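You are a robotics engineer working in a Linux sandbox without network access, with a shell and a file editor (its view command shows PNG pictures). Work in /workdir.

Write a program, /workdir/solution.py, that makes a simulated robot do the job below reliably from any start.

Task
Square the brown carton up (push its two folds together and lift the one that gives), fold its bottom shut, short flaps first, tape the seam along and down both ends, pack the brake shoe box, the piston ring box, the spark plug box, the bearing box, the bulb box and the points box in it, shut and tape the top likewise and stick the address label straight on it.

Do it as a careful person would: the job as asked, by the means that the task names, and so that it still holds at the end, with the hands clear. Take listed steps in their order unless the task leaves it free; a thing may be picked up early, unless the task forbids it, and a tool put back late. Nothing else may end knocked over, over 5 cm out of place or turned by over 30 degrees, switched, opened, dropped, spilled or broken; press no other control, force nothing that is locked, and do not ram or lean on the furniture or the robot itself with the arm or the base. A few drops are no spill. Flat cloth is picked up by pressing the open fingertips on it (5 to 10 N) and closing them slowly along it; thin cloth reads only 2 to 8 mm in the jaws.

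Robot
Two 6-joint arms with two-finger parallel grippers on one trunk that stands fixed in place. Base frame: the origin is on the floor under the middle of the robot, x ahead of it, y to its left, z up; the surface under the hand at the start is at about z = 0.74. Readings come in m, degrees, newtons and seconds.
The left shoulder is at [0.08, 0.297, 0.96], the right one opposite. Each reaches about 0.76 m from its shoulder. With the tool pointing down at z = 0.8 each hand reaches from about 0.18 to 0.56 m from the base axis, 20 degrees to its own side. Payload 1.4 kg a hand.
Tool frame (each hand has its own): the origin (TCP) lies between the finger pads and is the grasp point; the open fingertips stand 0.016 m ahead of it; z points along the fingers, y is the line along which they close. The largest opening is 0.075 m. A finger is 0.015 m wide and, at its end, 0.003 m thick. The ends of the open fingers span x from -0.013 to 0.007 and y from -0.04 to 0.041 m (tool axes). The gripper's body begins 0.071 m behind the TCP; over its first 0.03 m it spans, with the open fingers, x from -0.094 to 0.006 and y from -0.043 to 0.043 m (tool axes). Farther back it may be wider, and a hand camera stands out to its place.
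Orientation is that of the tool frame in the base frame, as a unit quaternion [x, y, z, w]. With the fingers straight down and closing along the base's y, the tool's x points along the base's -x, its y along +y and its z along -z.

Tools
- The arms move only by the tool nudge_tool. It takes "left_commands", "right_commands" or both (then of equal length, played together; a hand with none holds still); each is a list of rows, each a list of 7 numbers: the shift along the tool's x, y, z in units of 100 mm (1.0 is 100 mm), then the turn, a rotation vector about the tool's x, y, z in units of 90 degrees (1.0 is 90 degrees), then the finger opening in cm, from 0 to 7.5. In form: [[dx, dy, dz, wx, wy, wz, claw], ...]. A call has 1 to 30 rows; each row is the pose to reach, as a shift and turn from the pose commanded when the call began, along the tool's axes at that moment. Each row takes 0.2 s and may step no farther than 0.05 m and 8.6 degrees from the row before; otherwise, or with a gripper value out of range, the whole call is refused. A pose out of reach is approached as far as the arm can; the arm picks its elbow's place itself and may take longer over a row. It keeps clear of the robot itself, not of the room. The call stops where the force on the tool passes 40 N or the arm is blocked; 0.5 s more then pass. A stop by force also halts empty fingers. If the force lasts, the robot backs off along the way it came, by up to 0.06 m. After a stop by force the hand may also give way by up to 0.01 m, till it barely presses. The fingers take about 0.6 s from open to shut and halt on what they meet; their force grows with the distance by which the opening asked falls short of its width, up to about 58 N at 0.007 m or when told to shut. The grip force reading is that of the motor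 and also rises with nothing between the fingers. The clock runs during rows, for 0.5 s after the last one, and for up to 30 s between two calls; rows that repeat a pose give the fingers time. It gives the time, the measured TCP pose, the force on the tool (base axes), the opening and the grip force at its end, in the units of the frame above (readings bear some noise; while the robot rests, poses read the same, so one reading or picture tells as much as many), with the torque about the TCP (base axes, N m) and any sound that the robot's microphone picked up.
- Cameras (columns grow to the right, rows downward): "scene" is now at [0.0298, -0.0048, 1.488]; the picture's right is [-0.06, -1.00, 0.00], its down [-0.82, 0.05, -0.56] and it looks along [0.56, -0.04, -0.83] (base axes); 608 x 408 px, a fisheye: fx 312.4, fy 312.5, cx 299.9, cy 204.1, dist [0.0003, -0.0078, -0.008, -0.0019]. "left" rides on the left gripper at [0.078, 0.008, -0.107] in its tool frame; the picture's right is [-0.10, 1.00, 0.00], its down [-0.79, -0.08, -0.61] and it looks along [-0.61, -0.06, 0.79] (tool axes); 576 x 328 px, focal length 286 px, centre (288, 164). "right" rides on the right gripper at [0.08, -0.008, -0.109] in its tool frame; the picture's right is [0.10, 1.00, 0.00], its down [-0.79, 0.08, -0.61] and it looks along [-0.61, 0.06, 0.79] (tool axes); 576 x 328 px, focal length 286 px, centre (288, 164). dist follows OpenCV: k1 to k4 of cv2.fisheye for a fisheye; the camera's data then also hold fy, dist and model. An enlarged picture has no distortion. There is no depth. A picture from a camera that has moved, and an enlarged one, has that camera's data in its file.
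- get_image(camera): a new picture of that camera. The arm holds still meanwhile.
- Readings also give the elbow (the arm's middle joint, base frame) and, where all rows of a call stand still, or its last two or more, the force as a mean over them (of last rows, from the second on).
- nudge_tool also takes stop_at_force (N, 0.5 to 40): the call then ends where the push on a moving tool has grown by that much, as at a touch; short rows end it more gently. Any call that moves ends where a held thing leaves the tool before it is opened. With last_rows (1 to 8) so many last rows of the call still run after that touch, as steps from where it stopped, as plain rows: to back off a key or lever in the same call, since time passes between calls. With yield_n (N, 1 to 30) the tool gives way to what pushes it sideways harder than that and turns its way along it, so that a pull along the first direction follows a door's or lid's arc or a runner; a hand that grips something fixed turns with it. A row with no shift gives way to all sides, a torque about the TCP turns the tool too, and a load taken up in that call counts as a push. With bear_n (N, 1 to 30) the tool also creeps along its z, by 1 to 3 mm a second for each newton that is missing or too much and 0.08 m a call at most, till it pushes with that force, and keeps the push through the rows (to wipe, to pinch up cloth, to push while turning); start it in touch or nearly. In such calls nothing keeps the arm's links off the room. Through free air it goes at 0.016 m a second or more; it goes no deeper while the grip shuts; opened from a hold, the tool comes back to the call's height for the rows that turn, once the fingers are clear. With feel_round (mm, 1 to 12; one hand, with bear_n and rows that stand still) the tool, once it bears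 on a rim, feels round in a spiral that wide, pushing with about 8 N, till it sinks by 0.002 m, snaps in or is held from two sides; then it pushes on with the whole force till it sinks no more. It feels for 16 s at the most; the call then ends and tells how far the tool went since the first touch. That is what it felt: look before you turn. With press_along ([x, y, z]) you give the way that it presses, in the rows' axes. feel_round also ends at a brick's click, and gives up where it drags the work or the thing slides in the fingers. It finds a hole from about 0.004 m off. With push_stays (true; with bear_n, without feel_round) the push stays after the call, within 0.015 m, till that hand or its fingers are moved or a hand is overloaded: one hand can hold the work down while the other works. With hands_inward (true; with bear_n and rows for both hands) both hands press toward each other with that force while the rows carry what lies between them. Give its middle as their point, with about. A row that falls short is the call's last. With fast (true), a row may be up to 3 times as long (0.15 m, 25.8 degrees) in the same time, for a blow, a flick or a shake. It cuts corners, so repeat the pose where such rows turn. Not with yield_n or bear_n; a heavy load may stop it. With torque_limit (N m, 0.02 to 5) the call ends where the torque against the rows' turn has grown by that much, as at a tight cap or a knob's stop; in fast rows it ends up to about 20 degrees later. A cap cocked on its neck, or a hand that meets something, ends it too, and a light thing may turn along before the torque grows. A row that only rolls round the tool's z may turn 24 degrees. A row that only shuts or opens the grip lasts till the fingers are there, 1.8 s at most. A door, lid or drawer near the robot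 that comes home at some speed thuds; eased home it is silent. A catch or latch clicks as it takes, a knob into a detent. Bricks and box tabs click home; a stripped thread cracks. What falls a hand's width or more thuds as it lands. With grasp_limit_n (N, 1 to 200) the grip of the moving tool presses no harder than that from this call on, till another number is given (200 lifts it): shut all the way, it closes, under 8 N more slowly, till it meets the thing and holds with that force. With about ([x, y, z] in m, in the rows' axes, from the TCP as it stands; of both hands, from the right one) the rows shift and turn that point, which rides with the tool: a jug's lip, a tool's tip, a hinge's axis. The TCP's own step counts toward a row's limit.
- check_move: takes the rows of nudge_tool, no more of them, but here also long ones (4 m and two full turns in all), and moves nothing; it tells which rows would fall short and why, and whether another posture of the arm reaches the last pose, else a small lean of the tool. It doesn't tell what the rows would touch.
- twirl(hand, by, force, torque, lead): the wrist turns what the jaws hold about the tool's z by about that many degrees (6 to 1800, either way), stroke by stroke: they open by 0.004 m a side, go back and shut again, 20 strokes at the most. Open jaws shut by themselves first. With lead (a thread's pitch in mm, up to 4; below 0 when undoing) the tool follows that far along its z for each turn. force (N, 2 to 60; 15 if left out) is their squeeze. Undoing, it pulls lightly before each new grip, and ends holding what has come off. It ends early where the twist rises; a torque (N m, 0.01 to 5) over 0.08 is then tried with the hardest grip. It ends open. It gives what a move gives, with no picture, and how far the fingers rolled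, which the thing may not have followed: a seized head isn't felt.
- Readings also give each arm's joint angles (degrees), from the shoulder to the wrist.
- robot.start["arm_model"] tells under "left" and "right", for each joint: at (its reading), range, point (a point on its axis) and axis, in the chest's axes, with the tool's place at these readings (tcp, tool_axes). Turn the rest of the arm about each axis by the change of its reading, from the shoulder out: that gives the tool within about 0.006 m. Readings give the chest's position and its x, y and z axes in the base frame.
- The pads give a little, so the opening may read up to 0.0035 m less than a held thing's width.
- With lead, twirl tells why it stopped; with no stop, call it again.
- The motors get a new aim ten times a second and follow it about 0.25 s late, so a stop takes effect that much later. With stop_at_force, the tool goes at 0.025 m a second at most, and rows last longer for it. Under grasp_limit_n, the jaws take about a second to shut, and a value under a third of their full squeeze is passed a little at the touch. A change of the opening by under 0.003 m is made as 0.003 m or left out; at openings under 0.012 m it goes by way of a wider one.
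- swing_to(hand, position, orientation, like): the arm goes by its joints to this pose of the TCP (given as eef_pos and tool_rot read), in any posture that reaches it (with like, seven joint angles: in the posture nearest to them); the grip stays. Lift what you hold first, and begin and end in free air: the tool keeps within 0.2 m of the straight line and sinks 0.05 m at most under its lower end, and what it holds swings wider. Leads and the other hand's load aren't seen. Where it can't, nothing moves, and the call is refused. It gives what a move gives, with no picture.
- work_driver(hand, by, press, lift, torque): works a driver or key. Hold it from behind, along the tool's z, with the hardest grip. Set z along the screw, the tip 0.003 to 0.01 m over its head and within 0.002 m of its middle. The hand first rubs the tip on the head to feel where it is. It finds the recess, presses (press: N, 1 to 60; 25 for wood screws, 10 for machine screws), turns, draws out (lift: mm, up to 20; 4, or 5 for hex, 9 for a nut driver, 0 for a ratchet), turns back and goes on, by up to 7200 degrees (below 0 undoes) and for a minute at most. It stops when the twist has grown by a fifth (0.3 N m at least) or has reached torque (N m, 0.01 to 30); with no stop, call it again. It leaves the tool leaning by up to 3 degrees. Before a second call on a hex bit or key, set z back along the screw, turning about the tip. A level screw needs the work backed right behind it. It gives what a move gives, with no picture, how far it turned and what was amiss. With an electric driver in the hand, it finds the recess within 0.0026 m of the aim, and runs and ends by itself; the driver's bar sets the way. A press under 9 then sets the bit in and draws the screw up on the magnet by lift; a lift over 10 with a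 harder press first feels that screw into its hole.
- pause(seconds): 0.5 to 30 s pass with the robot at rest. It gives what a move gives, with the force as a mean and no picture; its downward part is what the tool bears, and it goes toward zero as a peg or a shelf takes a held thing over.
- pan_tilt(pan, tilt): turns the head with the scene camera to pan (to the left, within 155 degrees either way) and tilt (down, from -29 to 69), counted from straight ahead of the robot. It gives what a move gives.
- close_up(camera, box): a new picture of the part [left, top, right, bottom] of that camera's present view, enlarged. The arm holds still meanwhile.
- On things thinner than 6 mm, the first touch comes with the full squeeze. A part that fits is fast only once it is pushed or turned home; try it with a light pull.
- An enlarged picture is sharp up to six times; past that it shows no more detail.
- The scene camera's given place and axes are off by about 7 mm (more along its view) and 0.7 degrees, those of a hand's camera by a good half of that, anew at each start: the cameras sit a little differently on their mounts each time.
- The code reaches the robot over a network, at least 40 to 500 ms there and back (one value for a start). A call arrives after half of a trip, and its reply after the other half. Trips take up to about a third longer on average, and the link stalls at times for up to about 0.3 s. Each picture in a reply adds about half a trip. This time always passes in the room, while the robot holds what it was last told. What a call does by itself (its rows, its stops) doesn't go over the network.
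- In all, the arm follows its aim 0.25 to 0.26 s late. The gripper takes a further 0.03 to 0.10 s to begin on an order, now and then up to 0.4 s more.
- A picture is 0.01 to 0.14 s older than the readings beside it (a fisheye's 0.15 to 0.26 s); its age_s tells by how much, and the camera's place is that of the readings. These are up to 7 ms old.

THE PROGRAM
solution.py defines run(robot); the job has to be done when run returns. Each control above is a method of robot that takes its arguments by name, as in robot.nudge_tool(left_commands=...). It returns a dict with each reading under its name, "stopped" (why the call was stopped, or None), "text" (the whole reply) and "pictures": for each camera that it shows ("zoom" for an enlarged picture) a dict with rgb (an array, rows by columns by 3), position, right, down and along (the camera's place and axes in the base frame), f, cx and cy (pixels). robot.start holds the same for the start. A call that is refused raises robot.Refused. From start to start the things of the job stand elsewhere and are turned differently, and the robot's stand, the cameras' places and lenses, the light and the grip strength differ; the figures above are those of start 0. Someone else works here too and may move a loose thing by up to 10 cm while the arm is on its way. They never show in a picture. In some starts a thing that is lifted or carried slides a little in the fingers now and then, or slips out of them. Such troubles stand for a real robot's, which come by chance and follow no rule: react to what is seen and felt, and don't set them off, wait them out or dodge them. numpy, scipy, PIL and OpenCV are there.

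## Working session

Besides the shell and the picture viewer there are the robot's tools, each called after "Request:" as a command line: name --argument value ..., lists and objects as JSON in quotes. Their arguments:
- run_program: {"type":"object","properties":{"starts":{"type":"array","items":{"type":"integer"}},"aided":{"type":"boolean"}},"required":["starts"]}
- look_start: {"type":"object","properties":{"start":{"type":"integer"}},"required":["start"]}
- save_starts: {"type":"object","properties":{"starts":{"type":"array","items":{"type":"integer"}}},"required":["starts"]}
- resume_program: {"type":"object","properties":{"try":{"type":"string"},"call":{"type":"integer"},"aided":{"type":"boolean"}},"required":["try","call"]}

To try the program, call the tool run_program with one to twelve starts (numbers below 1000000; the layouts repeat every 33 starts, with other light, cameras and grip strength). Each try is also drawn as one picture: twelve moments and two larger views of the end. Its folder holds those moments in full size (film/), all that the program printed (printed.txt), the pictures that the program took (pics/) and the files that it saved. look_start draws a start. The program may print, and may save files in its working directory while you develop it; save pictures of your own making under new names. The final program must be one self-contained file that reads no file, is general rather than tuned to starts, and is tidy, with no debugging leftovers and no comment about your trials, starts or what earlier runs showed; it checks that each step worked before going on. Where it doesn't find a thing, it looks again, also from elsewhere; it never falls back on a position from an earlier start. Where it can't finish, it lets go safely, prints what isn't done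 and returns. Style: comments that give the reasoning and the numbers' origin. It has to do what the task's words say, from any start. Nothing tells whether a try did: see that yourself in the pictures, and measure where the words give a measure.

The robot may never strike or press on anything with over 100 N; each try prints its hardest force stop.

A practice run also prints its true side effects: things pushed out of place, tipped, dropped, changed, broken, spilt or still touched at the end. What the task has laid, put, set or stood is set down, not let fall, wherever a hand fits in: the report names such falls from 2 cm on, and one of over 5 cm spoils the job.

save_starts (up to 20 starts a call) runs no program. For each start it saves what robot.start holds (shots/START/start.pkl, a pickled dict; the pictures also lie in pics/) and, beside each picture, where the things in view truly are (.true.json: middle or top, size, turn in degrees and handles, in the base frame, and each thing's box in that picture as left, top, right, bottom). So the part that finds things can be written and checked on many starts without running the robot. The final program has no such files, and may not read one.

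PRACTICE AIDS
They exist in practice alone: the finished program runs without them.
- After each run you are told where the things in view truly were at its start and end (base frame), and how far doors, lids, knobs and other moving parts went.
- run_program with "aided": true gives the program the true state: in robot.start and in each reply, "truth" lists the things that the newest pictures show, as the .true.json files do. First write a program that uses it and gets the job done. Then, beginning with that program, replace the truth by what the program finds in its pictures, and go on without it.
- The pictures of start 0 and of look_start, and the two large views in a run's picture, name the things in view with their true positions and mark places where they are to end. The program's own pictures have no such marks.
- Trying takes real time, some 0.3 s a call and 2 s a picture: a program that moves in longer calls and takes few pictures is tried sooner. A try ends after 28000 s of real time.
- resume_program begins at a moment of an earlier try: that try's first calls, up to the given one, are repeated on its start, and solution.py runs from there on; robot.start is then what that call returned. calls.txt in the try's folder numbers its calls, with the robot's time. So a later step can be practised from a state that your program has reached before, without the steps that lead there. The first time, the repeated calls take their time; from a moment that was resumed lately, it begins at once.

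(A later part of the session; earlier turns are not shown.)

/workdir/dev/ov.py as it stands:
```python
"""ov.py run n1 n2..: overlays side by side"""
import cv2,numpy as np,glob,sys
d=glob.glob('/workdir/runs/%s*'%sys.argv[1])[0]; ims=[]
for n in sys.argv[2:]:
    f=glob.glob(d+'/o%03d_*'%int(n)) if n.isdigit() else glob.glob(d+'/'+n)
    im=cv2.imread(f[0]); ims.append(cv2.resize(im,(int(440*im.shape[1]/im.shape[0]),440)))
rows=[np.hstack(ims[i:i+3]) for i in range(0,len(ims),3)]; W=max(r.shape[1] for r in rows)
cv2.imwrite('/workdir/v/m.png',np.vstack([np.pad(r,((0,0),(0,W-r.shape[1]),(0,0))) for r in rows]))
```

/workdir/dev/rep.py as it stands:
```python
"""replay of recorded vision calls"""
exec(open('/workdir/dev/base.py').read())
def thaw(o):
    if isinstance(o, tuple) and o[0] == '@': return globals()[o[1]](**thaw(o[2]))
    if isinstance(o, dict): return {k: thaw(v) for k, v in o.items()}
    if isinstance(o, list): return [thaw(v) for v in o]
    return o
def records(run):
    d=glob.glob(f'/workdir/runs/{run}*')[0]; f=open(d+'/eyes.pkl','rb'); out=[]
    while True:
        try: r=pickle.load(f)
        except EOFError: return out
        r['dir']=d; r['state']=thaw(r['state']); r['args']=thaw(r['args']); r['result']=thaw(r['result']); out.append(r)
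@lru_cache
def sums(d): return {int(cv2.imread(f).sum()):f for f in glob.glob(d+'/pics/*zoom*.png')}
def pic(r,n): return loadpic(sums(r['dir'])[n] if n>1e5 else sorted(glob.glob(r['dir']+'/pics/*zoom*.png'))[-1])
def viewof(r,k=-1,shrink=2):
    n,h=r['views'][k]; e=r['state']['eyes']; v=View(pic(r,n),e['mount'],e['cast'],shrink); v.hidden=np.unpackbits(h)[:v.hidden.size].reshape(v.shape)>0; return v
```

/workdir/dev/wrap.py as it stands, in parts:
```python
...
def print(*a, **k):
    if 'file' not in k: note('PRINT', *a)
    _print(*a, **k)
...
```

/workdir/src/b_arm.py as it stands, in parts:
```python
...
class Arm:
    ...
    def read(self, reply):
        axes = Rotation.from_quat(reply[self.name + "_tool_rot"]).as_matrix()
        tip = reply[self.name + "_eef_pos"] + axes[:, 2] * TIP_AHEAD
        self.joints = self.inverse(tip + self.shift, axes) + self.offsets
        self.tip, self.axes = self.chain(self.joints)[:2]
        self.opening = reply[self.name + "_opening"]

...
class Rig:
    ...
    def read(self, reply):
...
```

```bash
cd /workdir/src; cat e_eyes.py
```

```text
# ------------------------------------------------------------------------------------------ sight

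HEAD_TILT = 55  # from here the whole table is in view
STATION = 1.1  # this job has so much of the table, from the wall; beyond lie another job's parts
BRIGHT_COLOURS = ("blue", "green", "red", "orange", "yellow")
# The last 0.04 of the shut fingers in tool axes: a wedge, measured in enlarged pictures.
FINGERS = vec(*((x, side * y, z) for z, back, y in ((0, -0.0047, 0.0013), (-0.04, -0.0363, 0.0085))
                for x in (back, 0.007) for side in (-1, 1)))


def long_way(points):
    """The bearing, within 90 degrees of straight ahead, along which the points spread most."""
    return wrap(bearing(np.linalg.eigh(np.cov(points[:, :2].T))[1][:, 1]), 180)


class Eyes:
    """Finds things with the head camera."""

    def __init__(self, rig):
        self.rig = rig
        self.mount, self.cast = np.zeros(6), np.zeros(2)
        self.pan = self.head = self.edge = self.wall = self.card = None

    def turn(self, pan):
        if pan != self.pan:
            self.rig.read(self.rig.robot.pan_tilt(pan=pan, tilt=HEAD_TILT))
            self.pan = pan
            self.head = self.rig.robot.get_image(camera="scene")["pictures"]["scene"]

    def seek(self, what, find, *args):
        """What find(*args) finds, if need be with the head turned to either side."""
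        for pan in (0, 20, -20):
            self.turn(pan)
            if found := find(*args):
                self.turn(0)
                return found
        self.turn(0)
        raise Trouble(f"{what} is not to be seen")

    def view(self, point, size, shrink=2):
        """An enlarged picture of that size around a point, knowing what the arms hide in it."""
        head = self.head
        ray = point - head["position"]
        aside = vec(ray @ head["right"], ray @ head["down"])
        angle = np.arctan2(norm(aside), ray @ head["along"])  # a fisheye's radius grows with it
        radius = min(size / 2 * head["f"] / norm(ray), 200)
        limits = head["rgb"].shape[1::-1]
        pixel = np.clip(vec(head["cx"], head["cy"]) + head["f"] * angle * unit(aside),
                        radius, vec(*limits) - radius)
        box = np.r_[pixel - radius, pixel + radius].astype(int).tolist()
        reply = self.rig.read(self.rig.robot.close_up(camera="scene", box=box))
        view = View(reply["pictures"]["zoom"], self.mount, self.cast, shrink)
        for arm in self.rig.arms:
            body = view.cover(arm.spheres(arm.joints, arm.opening), 0.025)
            view.hidden |= body & ~view.mask("card", "wood", *BRIGHT_COLOURS)
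        return view

    def balance(self):
        """Take the camera's colour cast from the carton, the largest patch of its colour."""
        view = self.view(vec(0.45, 0, TABLE), 0.8)
        for _ in range(3):
            patches = view.patches(view.mask("card") & (view.light > view.table_light()), 0.002)
            if not patches:
                return False
            columns, rows = max(patches, key=len).T
            cast = np.median(view.chroma[rows, columns], 0) - CARD_COLOUR
            self.cast = self.cast + cast
            view.chroma -= cast
        return True

    def room(self):
        """Find the table's near edge, its right end (a wall) and the standing instruction card."""
        view = self.view(vec(0.45, -0.15, TABLE), 1.0, shrink=1)
        xs, ys = np.arange(0.12, 0.9, 0.002), np.arange(-0.7, 0.4, 0.004)
        points = grid(xs, ys, [TABLE]).T.reshape(len(xs), len(ys), 3)
        light, wood, grey = (view.sample(image, points) for image in
                             (view.light, view.mask("wood"), view.mask("grey")))
        # The floor is wooden too, but the table's edge shows as a step in brightness all along.
        counted = (wood[4:] > 0) & (abs(ys) < 0.4)
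        step = np.ma.median(np.ma.array(light[4:] - light[:-4], mask=~counted), 1).filled(0)
        step[(xs[4:] > 0.42) | (counted.sum(1) < 50)] = 0
        self.edge = edge = xs[np.flatnonzero(step > 0.6 * step.max()).max()]
        front = (xs > edge + 0.01) & (xs < edge + 0.09)
        self.wall = ys[np.flatnonzero(wood[front].mean(0) > 0.6).min()]
        # The card is the only grey thing on the table that is over 0.2 wide.
        grey[xs < edge + 0.3] = grey[xs > edge + 0.58] = grey[:, ys < self.wall + 0.2] = 0
        wide = cv2.morphologyEx(grey, cv2.MORPH_CLOSE, np.ones((5, 9)))
        wide = cv2.morphologyEx(wide, cv2.MORPH_OPEN, np.ones((3, 51)), borderValue=0)
        rows, columns = np.nonzero(wide)
        if not len(rows):
            return False
        foot = columns[rows < rows.min() + 12]
        ends = ys[foot.min()], ys[foot.max()]
        self.card = lying((xs[rows.min()] + 0.1, np.mean(ends)), 0, vec(0.1, np.ptp(ends) / 2, 0.17))
        return True

    def fingertip(self, arm):
        """The shut fingertips against the table or the carton: a view and their pixel, or None."""
        view = self.view(arm.tip, 0.13, shrink=1)
        grey = np.clip((0.2 - view.chroma.sum(-1)) / 0.1, -1, 1)  # wood has 0.35, the fingers 0
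        shift, wedge = np.zeros(2), FINGERS @ arm.axes.T

        def tip(p):
            return arm.tip + view.axes[:, :2] @ p

        for radius in (0.035, 0.022, 0.022):
            weights = grey * view.cover(np.r_[tip(shift), 0][None], radius)
            shift, score = view.fit(weights, lambda p: [tip(p) + wedge], shift, (0.004, 0.004))
        seen = weights.clip(0).sum()
        return (view, view.project(tip(shift))) if score > 0.9 * seen > 0 else None

    def carton(self, guesses, others=()):
        """The carton, as whichever of the guesses explains the picture best once fitted to it."""
        for size in (0.56, 0.9):
            view = self.view(guesses[0].blocks()[0].centre + 0.02 * Z, size)
            view.hidden |= (view.draw(others) > 0) | view.mask("orange")  # tape is orange
            card = view.mask("card") & ~view.hidden
            # What the card encloses is its dark inside, the boxes in it or the label.
            view.hidden |= (view.glare | binary_fill_holes(binary_closing(card, iterations=2))) & ~card
            weights = np.where(view.hidden, 0, 2.0 * card - 1)
            patches = view.patches(card, 0.0035)
            if not patches:
                continue

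            def fitted(guess, rank):
                prior = np.r_[0, 0, 0, 2e-4, [3e-4] * 4][:len(guess.scales)]
                p, score = view.fit(weights, lambda p: guess.having(p).parts(), guess.numbers(),
                                    guess.scales, prior)
                shape = view.draw(guess.having(p).parts())
                area = sum(len(patch) for patch in patches
                           if len(patch) > 0.2 * shape.sum()
                           or shape[patch[:, 1], patch[:, 0]].mean() > 0.3)
                quality = score / max(area, (weights * shape).clip(0).sum(), 1)
                return quality - 0.008 * rank, guess.having(p)  # a near tie goes to the likelier

            found = [fitted(guess, rank) for rank, guess in enumerate(guesses)]
            if max(f[0] for f in found) < 0.95:  # it has moved: start where the colour now is
                for (rank, guess), turn in product(enumerate(guesses), (0, -30, 30)):
                    pixels = np.argwhere(view.draw(guess.parts()))[:, ::-1].mean(0)
                    now, before = view.locate(vec(np.vstack(patches).mean(0), pixels), TABLE + 0.08)
                    found.append(fitted(replace(guess, centre=guess.centre + now - before,
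                                                yaw=guess.yaw + turn), rank))
            quality, best = max(found, key=lambda f: f[0])
            if quality > 0.9:
                return best
        return None

    def fit_box(self, view, name, guess):
        """A box fitted near a guess, and how well it stands out from the table around it."""
        colour = BOXES[name][0]
        foreign = view.mask("wood", "card", *(c for c in BRIGHT_COLOURS if c != colour))
        if colour == "orange":  # glare on its top gives it the carton's colour
            foreign &= ~(view.mask("card") & (view.light > view.table_light() + 0.1))
        foreign = cv2.morphologyEx(foreign.astype(np.uint8), cv2.MORPH_OPEN,
                                   view.brush(guess.centre, 0.004))  # print is not table
        weights = (1.0 - 2 * foreign) * ~view.hidden
        p, _ = view.fit(weights, lambda p: [lying(p, p[2], guess.half).corners()],
                        np.r_[guess.centre[:2], yaw_of(guess)], (0.006, 0.006, 10), prior=1e-4)
        box = lying(p, p[2], guess.half)
        inside = (view.draw([box.corners()]) > 0) & ~view.hidden
        around = (view.draw([replace(box, half=box.half + 0.006).corners()]) > 0) & ~inside
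        around &= ~view.hidden
        if not inside.any() or not around.any() or view.mask(colour)[inside].mean() < 0.12:
            return 0, box
        return weights[inside].mean() - weights[around].clip(0).mean(), box

    def box_in(self, view, name):
        """The best of the patches that have a box's colour, fitted."""
        colour, size = BOXES[name]
        found = [(0, None)]
        for patch in view.patches(view.mask(colour) & ~view.hidden, 0.0003, most=0.012):
            points = view.locate(patch, TABLE + 0.7 * size[2])
            middle = points.mean(0)
            if (-0.01 < middle[0] - self.edge < 0.55 and middle[1] < self.wall + STATION
                    and self.card.gap(np.r_[middle, 0]) > 0):
                found += [self.fit_box(view, name, lying(middle, long_way(points) + turn, size / 2))
                          for turn in (0, 45, 90)]
        return max(found, key=lambda f: f[0])

    def beside(self, carton, point, size):
        """A view in which the carton counts as hiding what is behind it."""
        view = self.view(point, size)
        view.hidden |= view.mask("card") & (cv2.dilate(view.draw(carton.parts()), None) > 0)
        return view

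    def box(self, name, guess, carton):
        """A box on the table near where it was, or None."""
        quality, box = self.fit_box(self.beside(carton, guess.centre, 0.22), name, guess)
        if quality < 0.75:
            quality, box = self.box_in(self.beside(carton, guess.centre, 0.42), name)
            if quality > 0.6:
                quality, box = self.fit_box(self.beside(carton, box.centre, 0.22), name, box)
        return box if quality > 0.6 else None

    def boxes(self, names, carton):
        """Those of the named boxes that lie anywhere on the table."""
        views = [self.beside(carton, vec(0.5, y, TABLE), 0.6) for y in (0.38, 0.05)]
        found = {}
        for name in names:
            quality, box = max((self.box_in(view, name) for view in views), key=lambda f: f[0])
            if quality > 0.55 and (box := self.box(name, box, carton)):
                found[name] = box
        return found

    def gun(self, near):
        """The gun lying on the table. Its roll is the widest patch of red and orange."""
        view = self.view(near, 0.56)
        colour = view.mask("red", "orange")
        depth = cv2.distanceTransform(cv2.dilate(colour.astype(np.uint8), np.ones((3, 3))),
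                                      cv2.DIST_L2, 3)
        roll = view.locate(vec(*np.unravel_index(depth.argmax(), depth.shape)[::-1]), Gun.HEIGHT)
        weights = np.where(view.hidden, 0, 2.0 * colour - 1)

        def posed(p):
            return Gun(vec(p[0], p[1], Gun.HEIGHT) - rot(Z, p[2]) @ Gun.ROLL, rot(Z, p[2]))

        yaw = max(range(-180, 180, 5),
                  key=lambda a: (weights * view.draw(posed((*roll[:2], a)).parts())).sum())
        p, score = view.fit(weights, lambda p: posed(p).parts(), (*roll[:2], yaw), (0.005, 0.005, 3))
        area = view.draw(posed(p).parts())
        return posed(p) if score > max(0.8 * area[~view.hidden].sum(), 0.25 * area.sum()) else None

    def held_gun(self, arm, held):
        """The gun in the hand, in tool axes: it may sit otherwise than it was gripped."""
        def posed(p):
            axes = held.axes @ turned(vec(0, p[2], p[3]))
            return Gun(held.at(Gun.GRIP + vec(p[0], 0, p[1])) - axes @ Gun.GRIP, axes)

        def parts(p):
            return [arm.tip + part @ arm.axes.T for part in posed(p).parts()]

        view = self.view(parts(np.zeros(4))[1].mean(0) + 0.02 * Z, 0.34)
        weights = np.where(view.hidden, 0, 2.0 * view.mask("red", "orange") - 1)
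        p, score = view.fit(weights, parts, np.zeros(4), (0.005, 0.005, 3, 2),
                            prior=(1e-3, 2e-3, 1e-3, 2e-3))
        return posed(p) if score > 0.5 * view.draw(parts(p)).sum() else None

    def clutter(self, known):
        """Blocks round whatever else lies on the left part of the table."""
        view = self.view(vec(0.45, 0.45, TABLE), 0.8)
        own = cv2.dilate(view.draw([part for thing in known for part in thing.parts()]),
                         view.brush(vec(0.45, 0.45, TABLE), 0.025))
        xs, ys = np.arange(self.edge + 0.02, self.edge + 0.45, 0.004), np.arange(0.3, 0.75, 0.004)
        points = grid(xs, ys, [TABLE]).T.reshape(len(xs), len(ys), 3)
        other = view.sample(~(view.mask("wood") | view.hidden | (own > 0)), points).astype(np.uint8)
        other = cv2.dilate(cv2.erode(other, np.ones((2, 2))), np.ones((5, 5)))
        count, labels = cv2.connectedComponents(other)
        ends = [(points[labels == k].min(0), points[labels == k].max(0)) for k in range(1, count)
                if (labels == k).sum() > 60]
        return [lying((low + high) / 2, 0, (high - low) / 2 + 0.025 * Z) for low, high in ends]

    def label(self, near, height, size=0.3):
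        """The label lying level at a height: a patch of its size, brighter than the carton."""
        view = self.view(vec(near[0], near[1], height), size)
        found = [(0, None)]
        for level in (0.5, 0.7, 0.9):  # log brightness above the table; the paper has 0.9 to 1.2
            white = view.mask("grey") & (view.light > view.table_light() + level)
            white = cv2.morphologyEx(white.astype(np.uint8), cv2.MORPH_CLOSE,
                                     view.brush(near, 0.008)) > 0  # wider than the print
            for patch in view.patches(white, 0.004, most=0.014):
                points = view.locate(patch, height)

                def posed(p):
                    return Block(vec(p[0], p[1], height), rot(Z, p[2]), LABEL_HALF)

                p, score = view.fit(2.0 * white - 1, lambda p: [posed(p).corners()],
                                    (*points.mean(0)[:2], long_way(points)), (0.003, 0.003, 3))
                found.append((score / max(len(patch), view.draw([posed(p).corners()]).sum()),
                              posed(p)))
        quality, label = max(found, key=lambda f: f[0])
        return label if quality > 0.75 else None
```

```bash
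cd /workdir/dev; python ov.py 077 608 624 628 632; cat v1.py; sed -n 1,200p ../src/d_things.py
```

```text
exec(open('rep.py').read())
class RE(Eyes):
    def __init__(s,r): s.r=r; s.k=0; vars(s).update(r['state']['eyes'])
    def view(s,*a,**k):
        v=viewof(s.r,min(s.k,len(s.r['views'])-1),k.get('shrink',2)); s.k+=1; s.v=v; return v
for run in sys.argv[1:]:
  for r in records(run):
    if r['name']!='carton' or r['views'][0][0]<1e5: continue
    t=time.time(); e=RE(r); c=e.carton(*r['args']); T=r['truth']
    print(r['n'],e.k,c and c.numbers(), r['result'] and r['result'].numbers(),'%.1fs'%(time.time()-t))
# ----------------------------------------------------------------------------------------- things

# The carton, measured between its fold lines: half its length, half its width, its walls' height
# and its flaps' length. Its own x runs across it and its y along the seam.
LONG, SHORT, WALL, FLAP = 0.1115, 0.0765, 0.101, 0.075
CARD = 0.004  # thickness: by so much the short flaps are hinged below the long ones
FOLD = 2 * SHORT - CARD  # from crease to crease of a short wall
SIDES = np.array([X, Y, -X, -Y])  # far, left, near, right while the carton's yaw is 0
FAR_SIDE, LEFT_SIDE, NEAR_SIDE, RIGHT_SIDE = range(4)

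BOXES = {  # colour; length, width and height
    "brake shoe box": ("blue", vec(0.11, 0.052, 0.036)),
    "bulb box": ("grey", vec(0.07, 0.04, 0.038)),
    "spark plug box": ("yellow", vec(0.09, 0.026, 0.026)),
    "points box": ("orange", vec(0.055, 0.038, 0.024)),
    "bearing box": ("green", vec(0.054, 0.054, 0.022)),
    "piston ring box": ("red", vec(0.056, 0.056, 0.018)),
}
GUN, LABEL = "tape gun", "label"
LABEL_HALF, LABEL_HEIGHT = vec(0.057, 0.038, 0), 0.815  # its x points from the free end inwards


@dataclass
class Tube:
    """The carton lying on a long wall. At a rise of 0 degrees it is flat, at 90 it is square."""

    centre: np.ndarray  # of the wall that it lies on, at z = 0
    yaw: float
    rise: float
    taped: bool = False  # its far end is shut
    scales = (0.006, 0.006, 4, 8)

    @property
    def axes(self):
        return rot(Z, self.yaw)

    def at(self, across, along, z):
        return self.centre + self.axes @ vec(across, along, z)

    def numbers(self):
        return np.r_[self.centre[:2], self.yaw, self.rise]

    def having(self, p):
        return replace(self, centre=vec(p[0], p[1], 0), yaw=p[2], rise=np.clip(p[3], 0, 150))

    def parts(self):
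        layers = ((0, TABLE), (-FOLD * cos(self.rise), TABLE + 2 * CARD + FOLD * sin(self.rise)))
        ends = (-WALL / 2 - FLAP, WALL / 2 + (CARD if self.taped else FLAP))
        return [self.centre + vec(*((x, y + shift, z) for x in ends for y in (-LONG, LONG)
                                    for shift, z in layers)) @ self.axes.T]

    def blocks(self):
        local = self.parts()[0] @ self.axes
        return [Block(self.axes @ local.mean(0), self.axes, np.ptp(local, axis=0) / 2)]


@dataclass
class Carton:
    """The carton standing: inverted, on the edges of its top flaps, or upright on its bottom."""

    centre: np.ndarray  # at z = 0
    yaw: float
    inverted: bool
    flaps: np.ndarray = field(default_factory=lambda: np.zeros(4))  # by side: 0 open, 90 shut
    skew: float = 0.0  # degrees out of square
    scales = (0.006, 0.006, 4, 3, 20, 20, 20, 20)

    @property
    def axes(self):
        return rot(Z, self.yaw)

    @property
    def top(self):
        """The height of the long flaps' hinges."""
        return TABLE + WALL + (FLAP + 0.001 if self.inverted else 0.002)

    def at(self, across, along, above):
        return self.centre + self.axes @ vec(across, along, self.top + above)

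    def numbers(self):
        return np.r_[self.centre[:2], self.yaw, self.skew, self.flaps]

    def having(self, p):
        return replace(self, centre=vec(p[0], p[1], 0), yaw=p[2], skew=p[3],
                       flaps=np.clip(p[4:], -60, 90))

    def flap(self, side, angle):
        """The middle of a flap's hinge, and as axes its outer normal, hinge and way to its edge."""
        out = self.axes @ SIDES[side]
        along = np.cross(Z, out)
        hinge = self.at(*SIDES[side, :2] * (SHORT, LONG), -CARD * (side % 2))
        return hinge, rot(along, -angle) @ np.column_stack([out, along, Z])

    def blocks(self):
        height = (self.top - TABLE) / 2
        blocks = [Block(self.at(0, 0, -height), self.axes, vec(SHORT, LONG, height))]
        for side, angle in enumerate(self.flaps):
            hinge, axes = self.flap(side, angle)
            half = vec(CARD / 4, (SHORT if side % 2 else LONG) - 0.002, FLAP / 2)
            blocks.append(Block(hinge + axes[:, 2] * FLAP / 2, axes, half))
        return blocks

    def parts(self):
        shear = np.outer(self.axes[:, 0], self.axes[:, 1]) * sin(self.skew)
        corners = [block.corners() for block in self.blocks()]
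        return [points + (points - self.centre) @ shear for points in corners]


@dataclass
class Gun:
    """The tape gun. Its x runs from the handle to the roller and its z along the roll's axle."""

    origin: np.ndarray
    axes: np.ndarray
    HEIGHT = TABLE + 0.029  # of the origin while it lies on its side
    WEIGHT, CENTRE = 4.3, vec(0.04, 0, 0)  # from the joint torques while it is held
    ROLL, ROLL_RADIUS = vec(0.036, 0.01, 0), 0.055
    ROLLER, ROLLER_RADIUS = vec(0.1415, -0.05, 0), 0.012
    HANDLE = 0.025  # its width
    GRIP = vec(-0.05, -0.016, 0)  # on the handle, as near the roll as the fingers can go
    SPHERES = vec(*[(x, -0.016, 0, 0.016) for x in np.linspace(-0.14, -0.04, 6)],
                  *[(*(vec(0.036, 0.01, 0) + 0.029 * heading(a)), 0.028) for a in range(0, 360, 45)],
                  *[(0.1415, -0.05, z, 0.012) for z in (-0.016, 0, 0.016)],
                  *[(0.11, -0.025, z, 0.017) for z in (-0.011, 0.011)])

    @property
    def centre(self):
        return self.at(self.CENTRE)

    def at(self, point):
        return self.origin + self.axes @ point

    def blocks(self):
        return [Block(self.at(centre), self.axes, vec(*half)) for centre, half in (
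            ((-0.0875, -0.016, 0), (0.066, 0.0125, 0.012)), (self.ROLL, (0.05, 0.05, 0.027)),
            ((0.12, -0.035, 0), (0.033, 0.028, 0.027)))]

    def parts(self):
        """What shows red or orange: the handle and the roll."""
        rim = self.ROLL + self.ROLL_RADIUS * rot(Z, np.arange(0, 360, 15))[:, :, 0]
        roll = np.vstack([rim + 0.025 * Z, rim - 0.025 * Z])
        return [self.blocks()[0].corners(), self.origin + roll @ self.axes.T]

    def points(self):
        return placed(self.SPHERES, self.origin, self.axes)


def lying(point, yaw, half):
    """A block that lies on the table."""
    return Block(vec(point[0], point[1], TABLE + half[2]), rot(Z, yaw), half)


def yaw_of(thing):
    return bearing(thing.axes[:, 0])


def shifted(before, now, distance=0.012, angle=6, period=180):
    """Whether a thing has left its place by more than two sightings of it differ."""
    return (norm((now.centre - before.centre)[:2]) > distance
            or abs(wrap(yaw_of(now) - yaw_of(before), period)) > angle)


def wall_at(y):
    return Block(vec(0.5, y - 0.2, 1), np.eye(3), vec(1, 0.2, 1))


def feeder_of(label):
    """The feeder under the label: 0.12 square, with the label's near end overhanging by 0.024."""
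    return lying(label.centre + 0.026 * label.axes[:, 0], yaw_of(label), vec(0.059, 0.06, 0.0375))
```

View /workdir/v/m.png

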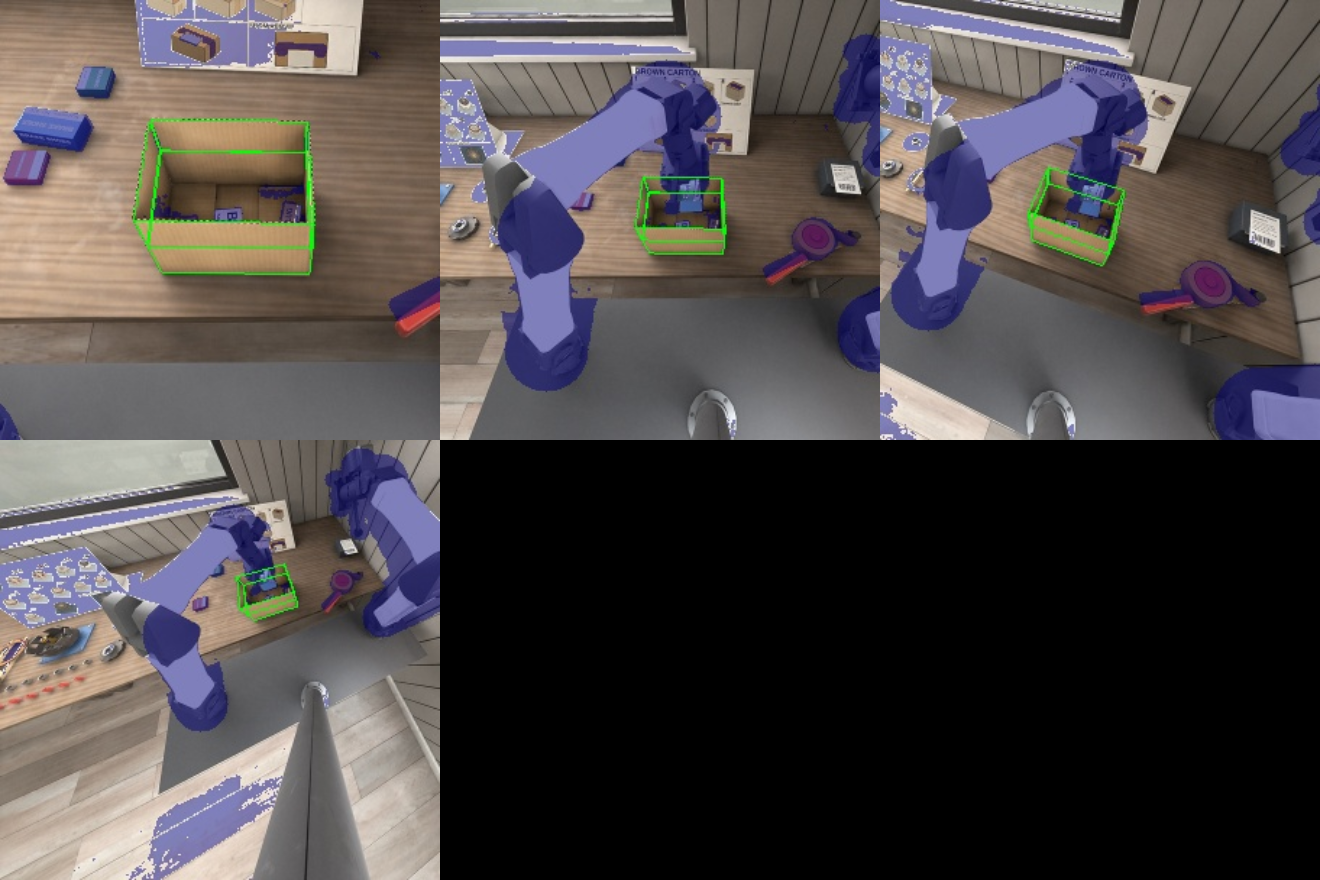

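```bash
cd /workdir/dev; cat rep.py; cat > /tmp/q.py <<'E'
exec(open('rep.py').read())
for r in records(sys.argv[1]):
    T=r['truth']
    if r['name']=='carton':
        print(r['n'], {k[:5]:(np.round(v.get('middle'),3).tolist(), v.get('turn')) for k,v in (T.items() if isinstance(T,dict) else [(t['name'],t) for t in T]) if k.endswith('box') and v['middle'][1]<0.22})
E
python /tmp/q.py 077 2>&1 | tail -12
```

```text
"""replay of recorded vision calls"""
exec(open('/workdir/dev/base.py').read())
def thaw(o):
    if isinstance(o, tuple) and o[0] == '@': return globals()[o[1]](**thaw(o[2]))
    if isinstance(o, dict): return {k: thaw(v) for k, v in o.items()}
    if isinstance(o, list): return [thaw(v) for v in o]
    return o
def records(run):
    d=glob.glob(f'/workdir/runs/{run}*')[0]; f=open(d+'/eyes.pkl','rb'); out=[]
    while True:
        try: r=pickle.load(f)
        except EOFError: return out
        r['dir']=d; r['state']=thaw(r['state']); r['args']=thaw(r['args']); r['result']=thaw(r['result']); out.append(r)
@lru_cache
def sums(d): return {int(cv2.imread(f).sum()):f for f in glob.glob(d+'/pics/*zoom*.png')}
def pic(r,n): return loadpic(sums(r['dir'])[n] if n>1e5 else sorted(glob.glob(r['dir']+'/pics/*zoom*.png'))[-1])
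def viewof(r,k=-1,shrink=2):
    n,h=r['views'][k]; e=r['state']['eyes']; v=View(pic(r,n),e['mount'],e['cast'],shrink); v.hidden=np.unpackbits(h)[:v.hidden.size].reshape(v.shape)>0; return v
Traceback (most recent call last):
  File "/tmp/q.py", line 5, in <module>
    print(r['n'], {k[:5]:(np.round(v.get('middle'),3).tolist(), v.get('turn')) for k,v in (T.items() if isinstance(T,dict) else [(t['name'],t) for t in T]) if k.endswith('box') and v['middle'][1]<0.22})
                                                                                                                                                                                     ~^^^^^^^^^^
KeyError: 'middle'
```

```bash
cd /workdir/dev; cat > /tmp/q.py <<'E'
exec(open('rep.py').read())
for r in records(sys.argv[1]):
    T=r['truth']
    if r['name']=='carton':
        print(r['n'], str({k:v for k,v in (T.items() if isinstance(T,dict) else [(t['name'],t) for t in T]) if k.endswith('bulb box')})[:300])
E
python /tmp/q.py 077 2>&1 | tail -12; cat wrap*.py 2>/dev/null | head -150; ls
```

```text
541 {'bulb box': {'name': 'bulb box', 'centre': [0.35, 0.361, 0.759], 'size': [0.07, 0.04, 0.038], 'yaw': -169.0, 'tilt': 0, 'foot_top_z': [0.74, 0.778]}}
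555 {'bulb box': {'name': 'bulb box', 'centre': [0.375, 0.104, 0.961], 'size': [0.07, 0.04, 0.038], 'yaw': 180.0, 'tilt': 9, 'foot_top_z': [0.936, 0.986]}}
562 {'bulb box': {'name': 'bulb box', 'centre': [0.363, 0.086, 0.763], 'size': [0.07, 0.04, 0.038], 'yaw': -174.0, 'tilt': 0, 'foot_top_z': [0.744, 0.782]}}
576 {'bulb box': {'name': 'bulb box', 'centre': [0.363, 0.086, 0.763], 'size': [0.07, 0.04, 0.038], 'yaw': -174.0, 'tilt': 0, 'foot_top_z': [0.744, 0.782]}}
583 {'bulb box': {'name': 'bulb box', 'centre': [0.363, 0.086, 0.763], 'size': [0.07, 0.04, 0.038], 'yaw': -174.0, 'tilt': 0, 'foot_top_z': [0.744, 0.782]}}
601 {'bulb box': {'name': 'bulb box', 'centre': [0.363, 0.086, 0.763], 'size': [0.07, 0.04, 0.038], 'yaw': -174.0, 'tilt': 0, 'foot_top_z': [0.744, 0.782]}}
608 {'bulb box': {'name': 'bulb box', 'centre': [0.363, 0.086, 0.763], 'size': [0.07, 0.04, 0.038], 'yaw': -174.0, 'tilt': 0, 'foot_top_z': [0.744, 0.782]}}
624 {'bulb box': {'name': 'bulb box', 'centre': [0.363, 0.086, 0.763], 'size': [0.07, 0.04, 0.038], 'yaw': -174.0, 'tilt': 0, 'foot_top_z': [0.744, 0.782]}}
628 {'bulb box': {'name': 'bulb box', 'centre': [0.363, 0.086, 0.763], 'size': [0.07, 0.04, 0.038], 'yaw': -174.0, 'tilt': 0, 'foot_top_z': [0.744, 0.782]}}
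632 {'bulb box': {'name': 'bulb box', 'centre': [0.363, 0.086, 0.763], 'size': [0.07, 0.04, 0.038], 'yaw': -174.0, 'tilt': 0, 'foot_top_z': [0.744, 0.782]}}


# ================================================================ development wrapper
import pickle, base64, zlib, time, traceback
np.set_printoptions(precision=3, suppress=True, linewidth=220)
class D: trace = False; n = 0; t = 0; truth = {}; fresh = {}; log = open('log.txt', 'w', buffering=1); views = []; rec = open('eyes.pkl', 'wb'); bench = None; last = None
def note(*a): print('%3d %6.1f' % (D.n, D.t), *a, file=D.log)
def freeze(o):
    if isinstance(o, Arm) and freeze.deep: return ('@arm', o.name)
    if type(o).__name__ in ('Goal', 'Load', 'Block', 'Tube', 'Carton', 'Gun'): return ('@', type(o).__name__, freeze(vars(o)))
    if isinstance(o, dict): return {k: freeze(v) for k, v in o.items()}
    if isinstance(o, (list, tuple)): return [freeze(v) for v in o]
    return o
freeze.deep = True
def thaw(o):
    if isinstance(o, tuple) and o[0] == '@': return globals()[o[1]](**thaw(o[2]))
    if isinstance(o, dict): return {k: thaw(v) for k, v in o.items()}
    if isinstance(o, list): return [thaw(v) for v in o]
    return o
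def parts_of(b): return {'bench': b, 'eyes': b.eyes, 'left': b.left, 'right': b.right}
def snapshot(b): return {k: freeze({n: v for n, v in vars(o).items() if n not in ('rig', 'eyes', 'left', 'right', 'arms', 'head')}) for k, o in parts_of(b).items()}
class Proxy:
    def __init__(s, r): s.r = r; s.start = r.start; s.Refused = r.Refused
    def __getattr__(s, name):
        def call(**k):
            rep = getattr(s.r, name)(**k)
            if name == 'check_move': return rep
            D.n += 1; D.t = rep.get('t', D.t); D.last = rep
            D.fresh = {t['name']: t for t in rep.get('truth') or []}; D.truth.update(D.fresh)
            x = [l for l in rep['text'].split('\n') if l.startswith(('heard', 'stopped')) or 'reach' in l]
            if rep['stopped'] or x: note('   !', rep['stopped'] or '', *[l[:150] for l in x])
            return rep
        return call
def true_carton():
    T = D.truth; t = T.get('brown carton')
    if not t: return ''
    o = 'T%s y%d t%d' % (np.array(t['centre']), wrap(t['yaw'] + 90 - 45, 180) + 45, t['tilt'])
    if t['tilt'] > 80:
        y = t['yaw'] + 90; c = vec(*t['centre']) + heading(y) * SHORT; o = 'T%s y%d t%d' % (c, wrap(y - 45, 180) + 45, t['tilt'])
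    return o + ' ' + ' '.join(''.join(w[0] for w in n.split()[2:]) + '=%.0f' % v['now'] for n, v in sorted(T.items()) if n.startswith('brown carton') and 'now' in v and abs(v['now']) > 3 and (n.endswith('flap') or 'right' in n))
def overlay(v, parts, name):
    im = cv2.resize(v.picture['rgb'], v.shape[::-1], interpolation=cv2.INTER_AREA)[..., ::-1].copy()
    im[v.hidden] = im[v.hidden] // 2 + np.uint8([60, 0, 0])
    for p in parts: cv2.drawContours(im, cv2.findContours(v.draw([p]), 0, 1)[0], -1, (0, 255, 0))
    cv2.imwrite('o%03d_%s.jpg' % (D.n, name), im)
def watch(cls, name, after):
    f = getattr(cls, name)
    def g(s, *a, **k):
        D.views = []; r = f(s, *a, **k)
        try:
            after(s, r, *a)
            pickle.dump(dict(n=D.n, name=name, args=freeze(a), result=freeze(r) if name != 'fingertip' else None, views=[v[:2] for v in D.views], state=snapshot(D.bench), truth=dict(D.truth)), D.rec); D.rec.flush()
        except Exception: note(traceback.format_exc())
        return r
    setattr(cls, name, g)
_view = Eyes.view
def view(s, *a, **k):
    v = _view(s, *a, **k); D.views.append((int(v.picture['rgb'].sum()), np.packbits(v.hidden), v)); return v
Eyes.view = view
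def a_carton(s, r, g, *a):
    note('carton', r and '%s %s' % (type(r).__name__, r.numbers().round(3)), true_carton()); overlay(D.views[-1][2], (r or g[0]).parts(), 'carton')
def err(r, n, turn=0, period=180):
    t = D.truth.get(n)
    if not r or not t: return r and (r.centre, round(yaw_of(r)))
    c = r.origin if isinstance(r, Gun) else r.centre
    return '%s y%.0f err %s %.0f%s' % (c, yaw_of(r), ((c - t['centre']) * 1e3).round(), wrap(yaw_of(r) - t['yaw'] - turn, period), ' tilt %d' % t['tilt'] if t['tilt'] else '')
def a_box(s, r, n, g, c): note(n, err(r, n, 0, 90)); (r or overlay(D.views[-1][2], g.parts(), 'box'))
def a_gun(s, r, *a): note('gun', err(r, 'red tape gun', 0, 360)); overlay(D.views[-1][2], r.parts() if r else [], 'gun')
def a_label(s, r, *a): note('label', err(r, 'address label', 90)); overlay(D.views[-1][2], r.parts() if r else [], 'label')
def world(arm, g): return Gun(arm.tip + arm.axes @ g.origin, arm.axes @ g.axes)
def a_held(s, r, arm, h):
    t = D.fresh.get('red tape gun'); w = world(arm, r or h)
    note('held gun', bool(r), 'roller moved', ((w.at(Gun.ROLLER) - world(arm, h).at(Gun.ROLLER)) * 1e3).round(), t and ('origin err', ((w.origin - t['centre']) * 1e3).round(), 'handle err', ((w.at(vec(-.094, -.016, 0)) - t['handles'][0]) * 1e3).round()))
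    overlay(D.views[-1][2], w.parts(), 'held')
watch(Eyes, 'carton', a_carton); watch(Eyes, 'box', a_box); watch(Eyes, 'gun', a_gun); watch(Eyes, 'label', a_label); watch(Eyes, 'held_gun', a_held)
watch(Eyes, 'fingertip', lambda s, r, arm: note('tip', arm.name, arm.tip, r and ((r[1] - r[0].project(arm.tip)) / r[0].scale(arm.tip) * 1e3).round(1)))
_move = Rig.move
def move(s, paths, *a, **k):
    first = next(iter(paths.values()))
    if D.trace and isinstance(first, list):
        for i in range(len(first)): move(s, {arm: p[i] for arm, p in paths.items()}, *a, **{**k, 'hold': k.get('hold', 0) * (i == len(first) - 1)})
        return
    try: _move(s, paths, *a, **k)
    finally:
        note('    ', *['%s %s e%s r%.0f%s o%.1f' % (arm.name[0], arm.contact(), ((arm.contact() - arm.contact(arm.aim)) * 1e3).round().astype(int), norm(turn_between(arm.axes, arm.aim.axes)), ' F%.0f' % norm(arm.aim.push) if arm.aim.push.any() else '', arm.opening * 1e3) for arm in paths], '| ' + true_carton() if 'brown carton' in D.fresh else '')
        if D.trace:
            f = D.last; s.read(s.robot.get_image(camera='scene')); note('          ', true_carton(), 'f', *[f.get(a.name + '_wrist_force') for a in paths], *['%s=%s' % (n[13:15], v['centre']) for n, v in sorted(D.fresh.items()) if n.endswith(('left wall', 'right wall'))])
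Rig.move = move
_print = print
def print(*a, **k):
    if 'file' not in k: note('PRINT', *a)
    _print(*a, **k)
def traced(name):
    f = globals()[name]
    def g(*a, **k):
        note('>', name, *[x for x in a[1:] if isinstance(x, (str, bool))]); D.trace, was = name in TRACE, D.trace
        try: return f(*a, **k)
        finally: D.trace = was
    globals()[name] = g
for _n in 'calibrate shift_box carry_box turn_box take_box pack_box drag_flat fold_short_flaps lift_fold bend_over slide tumble break_long_flaps press_long_flaps take_gun move_gun lay_tape take_label'.split(): traced(_n)
if TRIES:
    _att=Bench.attempt
    Bench.attempt=lambda s,a,*x,**k:_att(s,a,*x,tries=TRIES)
def staged(k, what, step):
    def g(b):
        if k < FIRST: return
        pickle.dump((D.n, snapshot(b)), open('ck%02d.pkl' % k, 'ab'))
        if k >= LAST: raise SystemExit
        note('=====', k, what, 'real %.0f' % (time.time() - T0))
        if k == 1: note('mount', b.eyes.mount * [1e3, 1e3, 1e3, 1, 1, 1], [(a.offsets, a.shift * 1e3) for a in b.arms], b.eyes.edge, b.eyes.wall, b.spot, [(f.centre[:2], f.half[:2]) for f in b.fixtures[1:]])
        return globals().get(step.__name__, step)(b)
    return what, g
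T0 = time.time(); STEPS = tuple(staged(k, *s) for k, s in enumerate(STEPS))
_init = Bench.__init__
def init(s, robot):
    _init(s, robot); D.bench = s
    if STATE:
        D.n, st = pickle.loads(zlib.decompress(base64.b64decode(STATE)))
        for k, o in parts_of(s).items(): vars(o).update(thaw(st[k]))
        s.eyes.pan = None; s.eyes.turn(0)
Bench.__init__ = init
_run = run
def run(robot):
    try: _run(Proxy(robot))
    except SystemExit: pass
    finally: note('END real %.0f' % (time.time() - T0)); _print('calls', D.n, 't', D.t, 'real %.0f' % (time.time() - T0))
base.py
crop.py
dry.py
e1.py
e2.py
e3.py
e4.py
e5.py
e6.py
e7.py
ed.py
g1.py
g2.py
g3.py
g4.py
g5.py
g6.py
geo.py
gun0.py
h1.py
h2.py
h3.py
k1.py
k2.py
k3.py
k4.py
k5.py
k6.py
kin.py
last.py
last_.py
lay.py
lg.sh
lib0.py
lib1.py
look.py
mk.py
mk.sh
mont.py
ov.py
rep.py
stands.json
t1.py
t10.py
t11.py
t12.py
t13.py
t14.py
t15.py
t16.py
t17.py
t18.py
t19.py
t2.py
t20.py
t21.py
t22.py
t23.py
t24.py
t25.py
t26.py
t27.py
t28.py
t29.py
t3.py
t4.py
t5.py
t6.py
t7.py
t8.py
t9.py
v1.py
vis.py
wrap.py
x1.py
x2.py
x3.py
```

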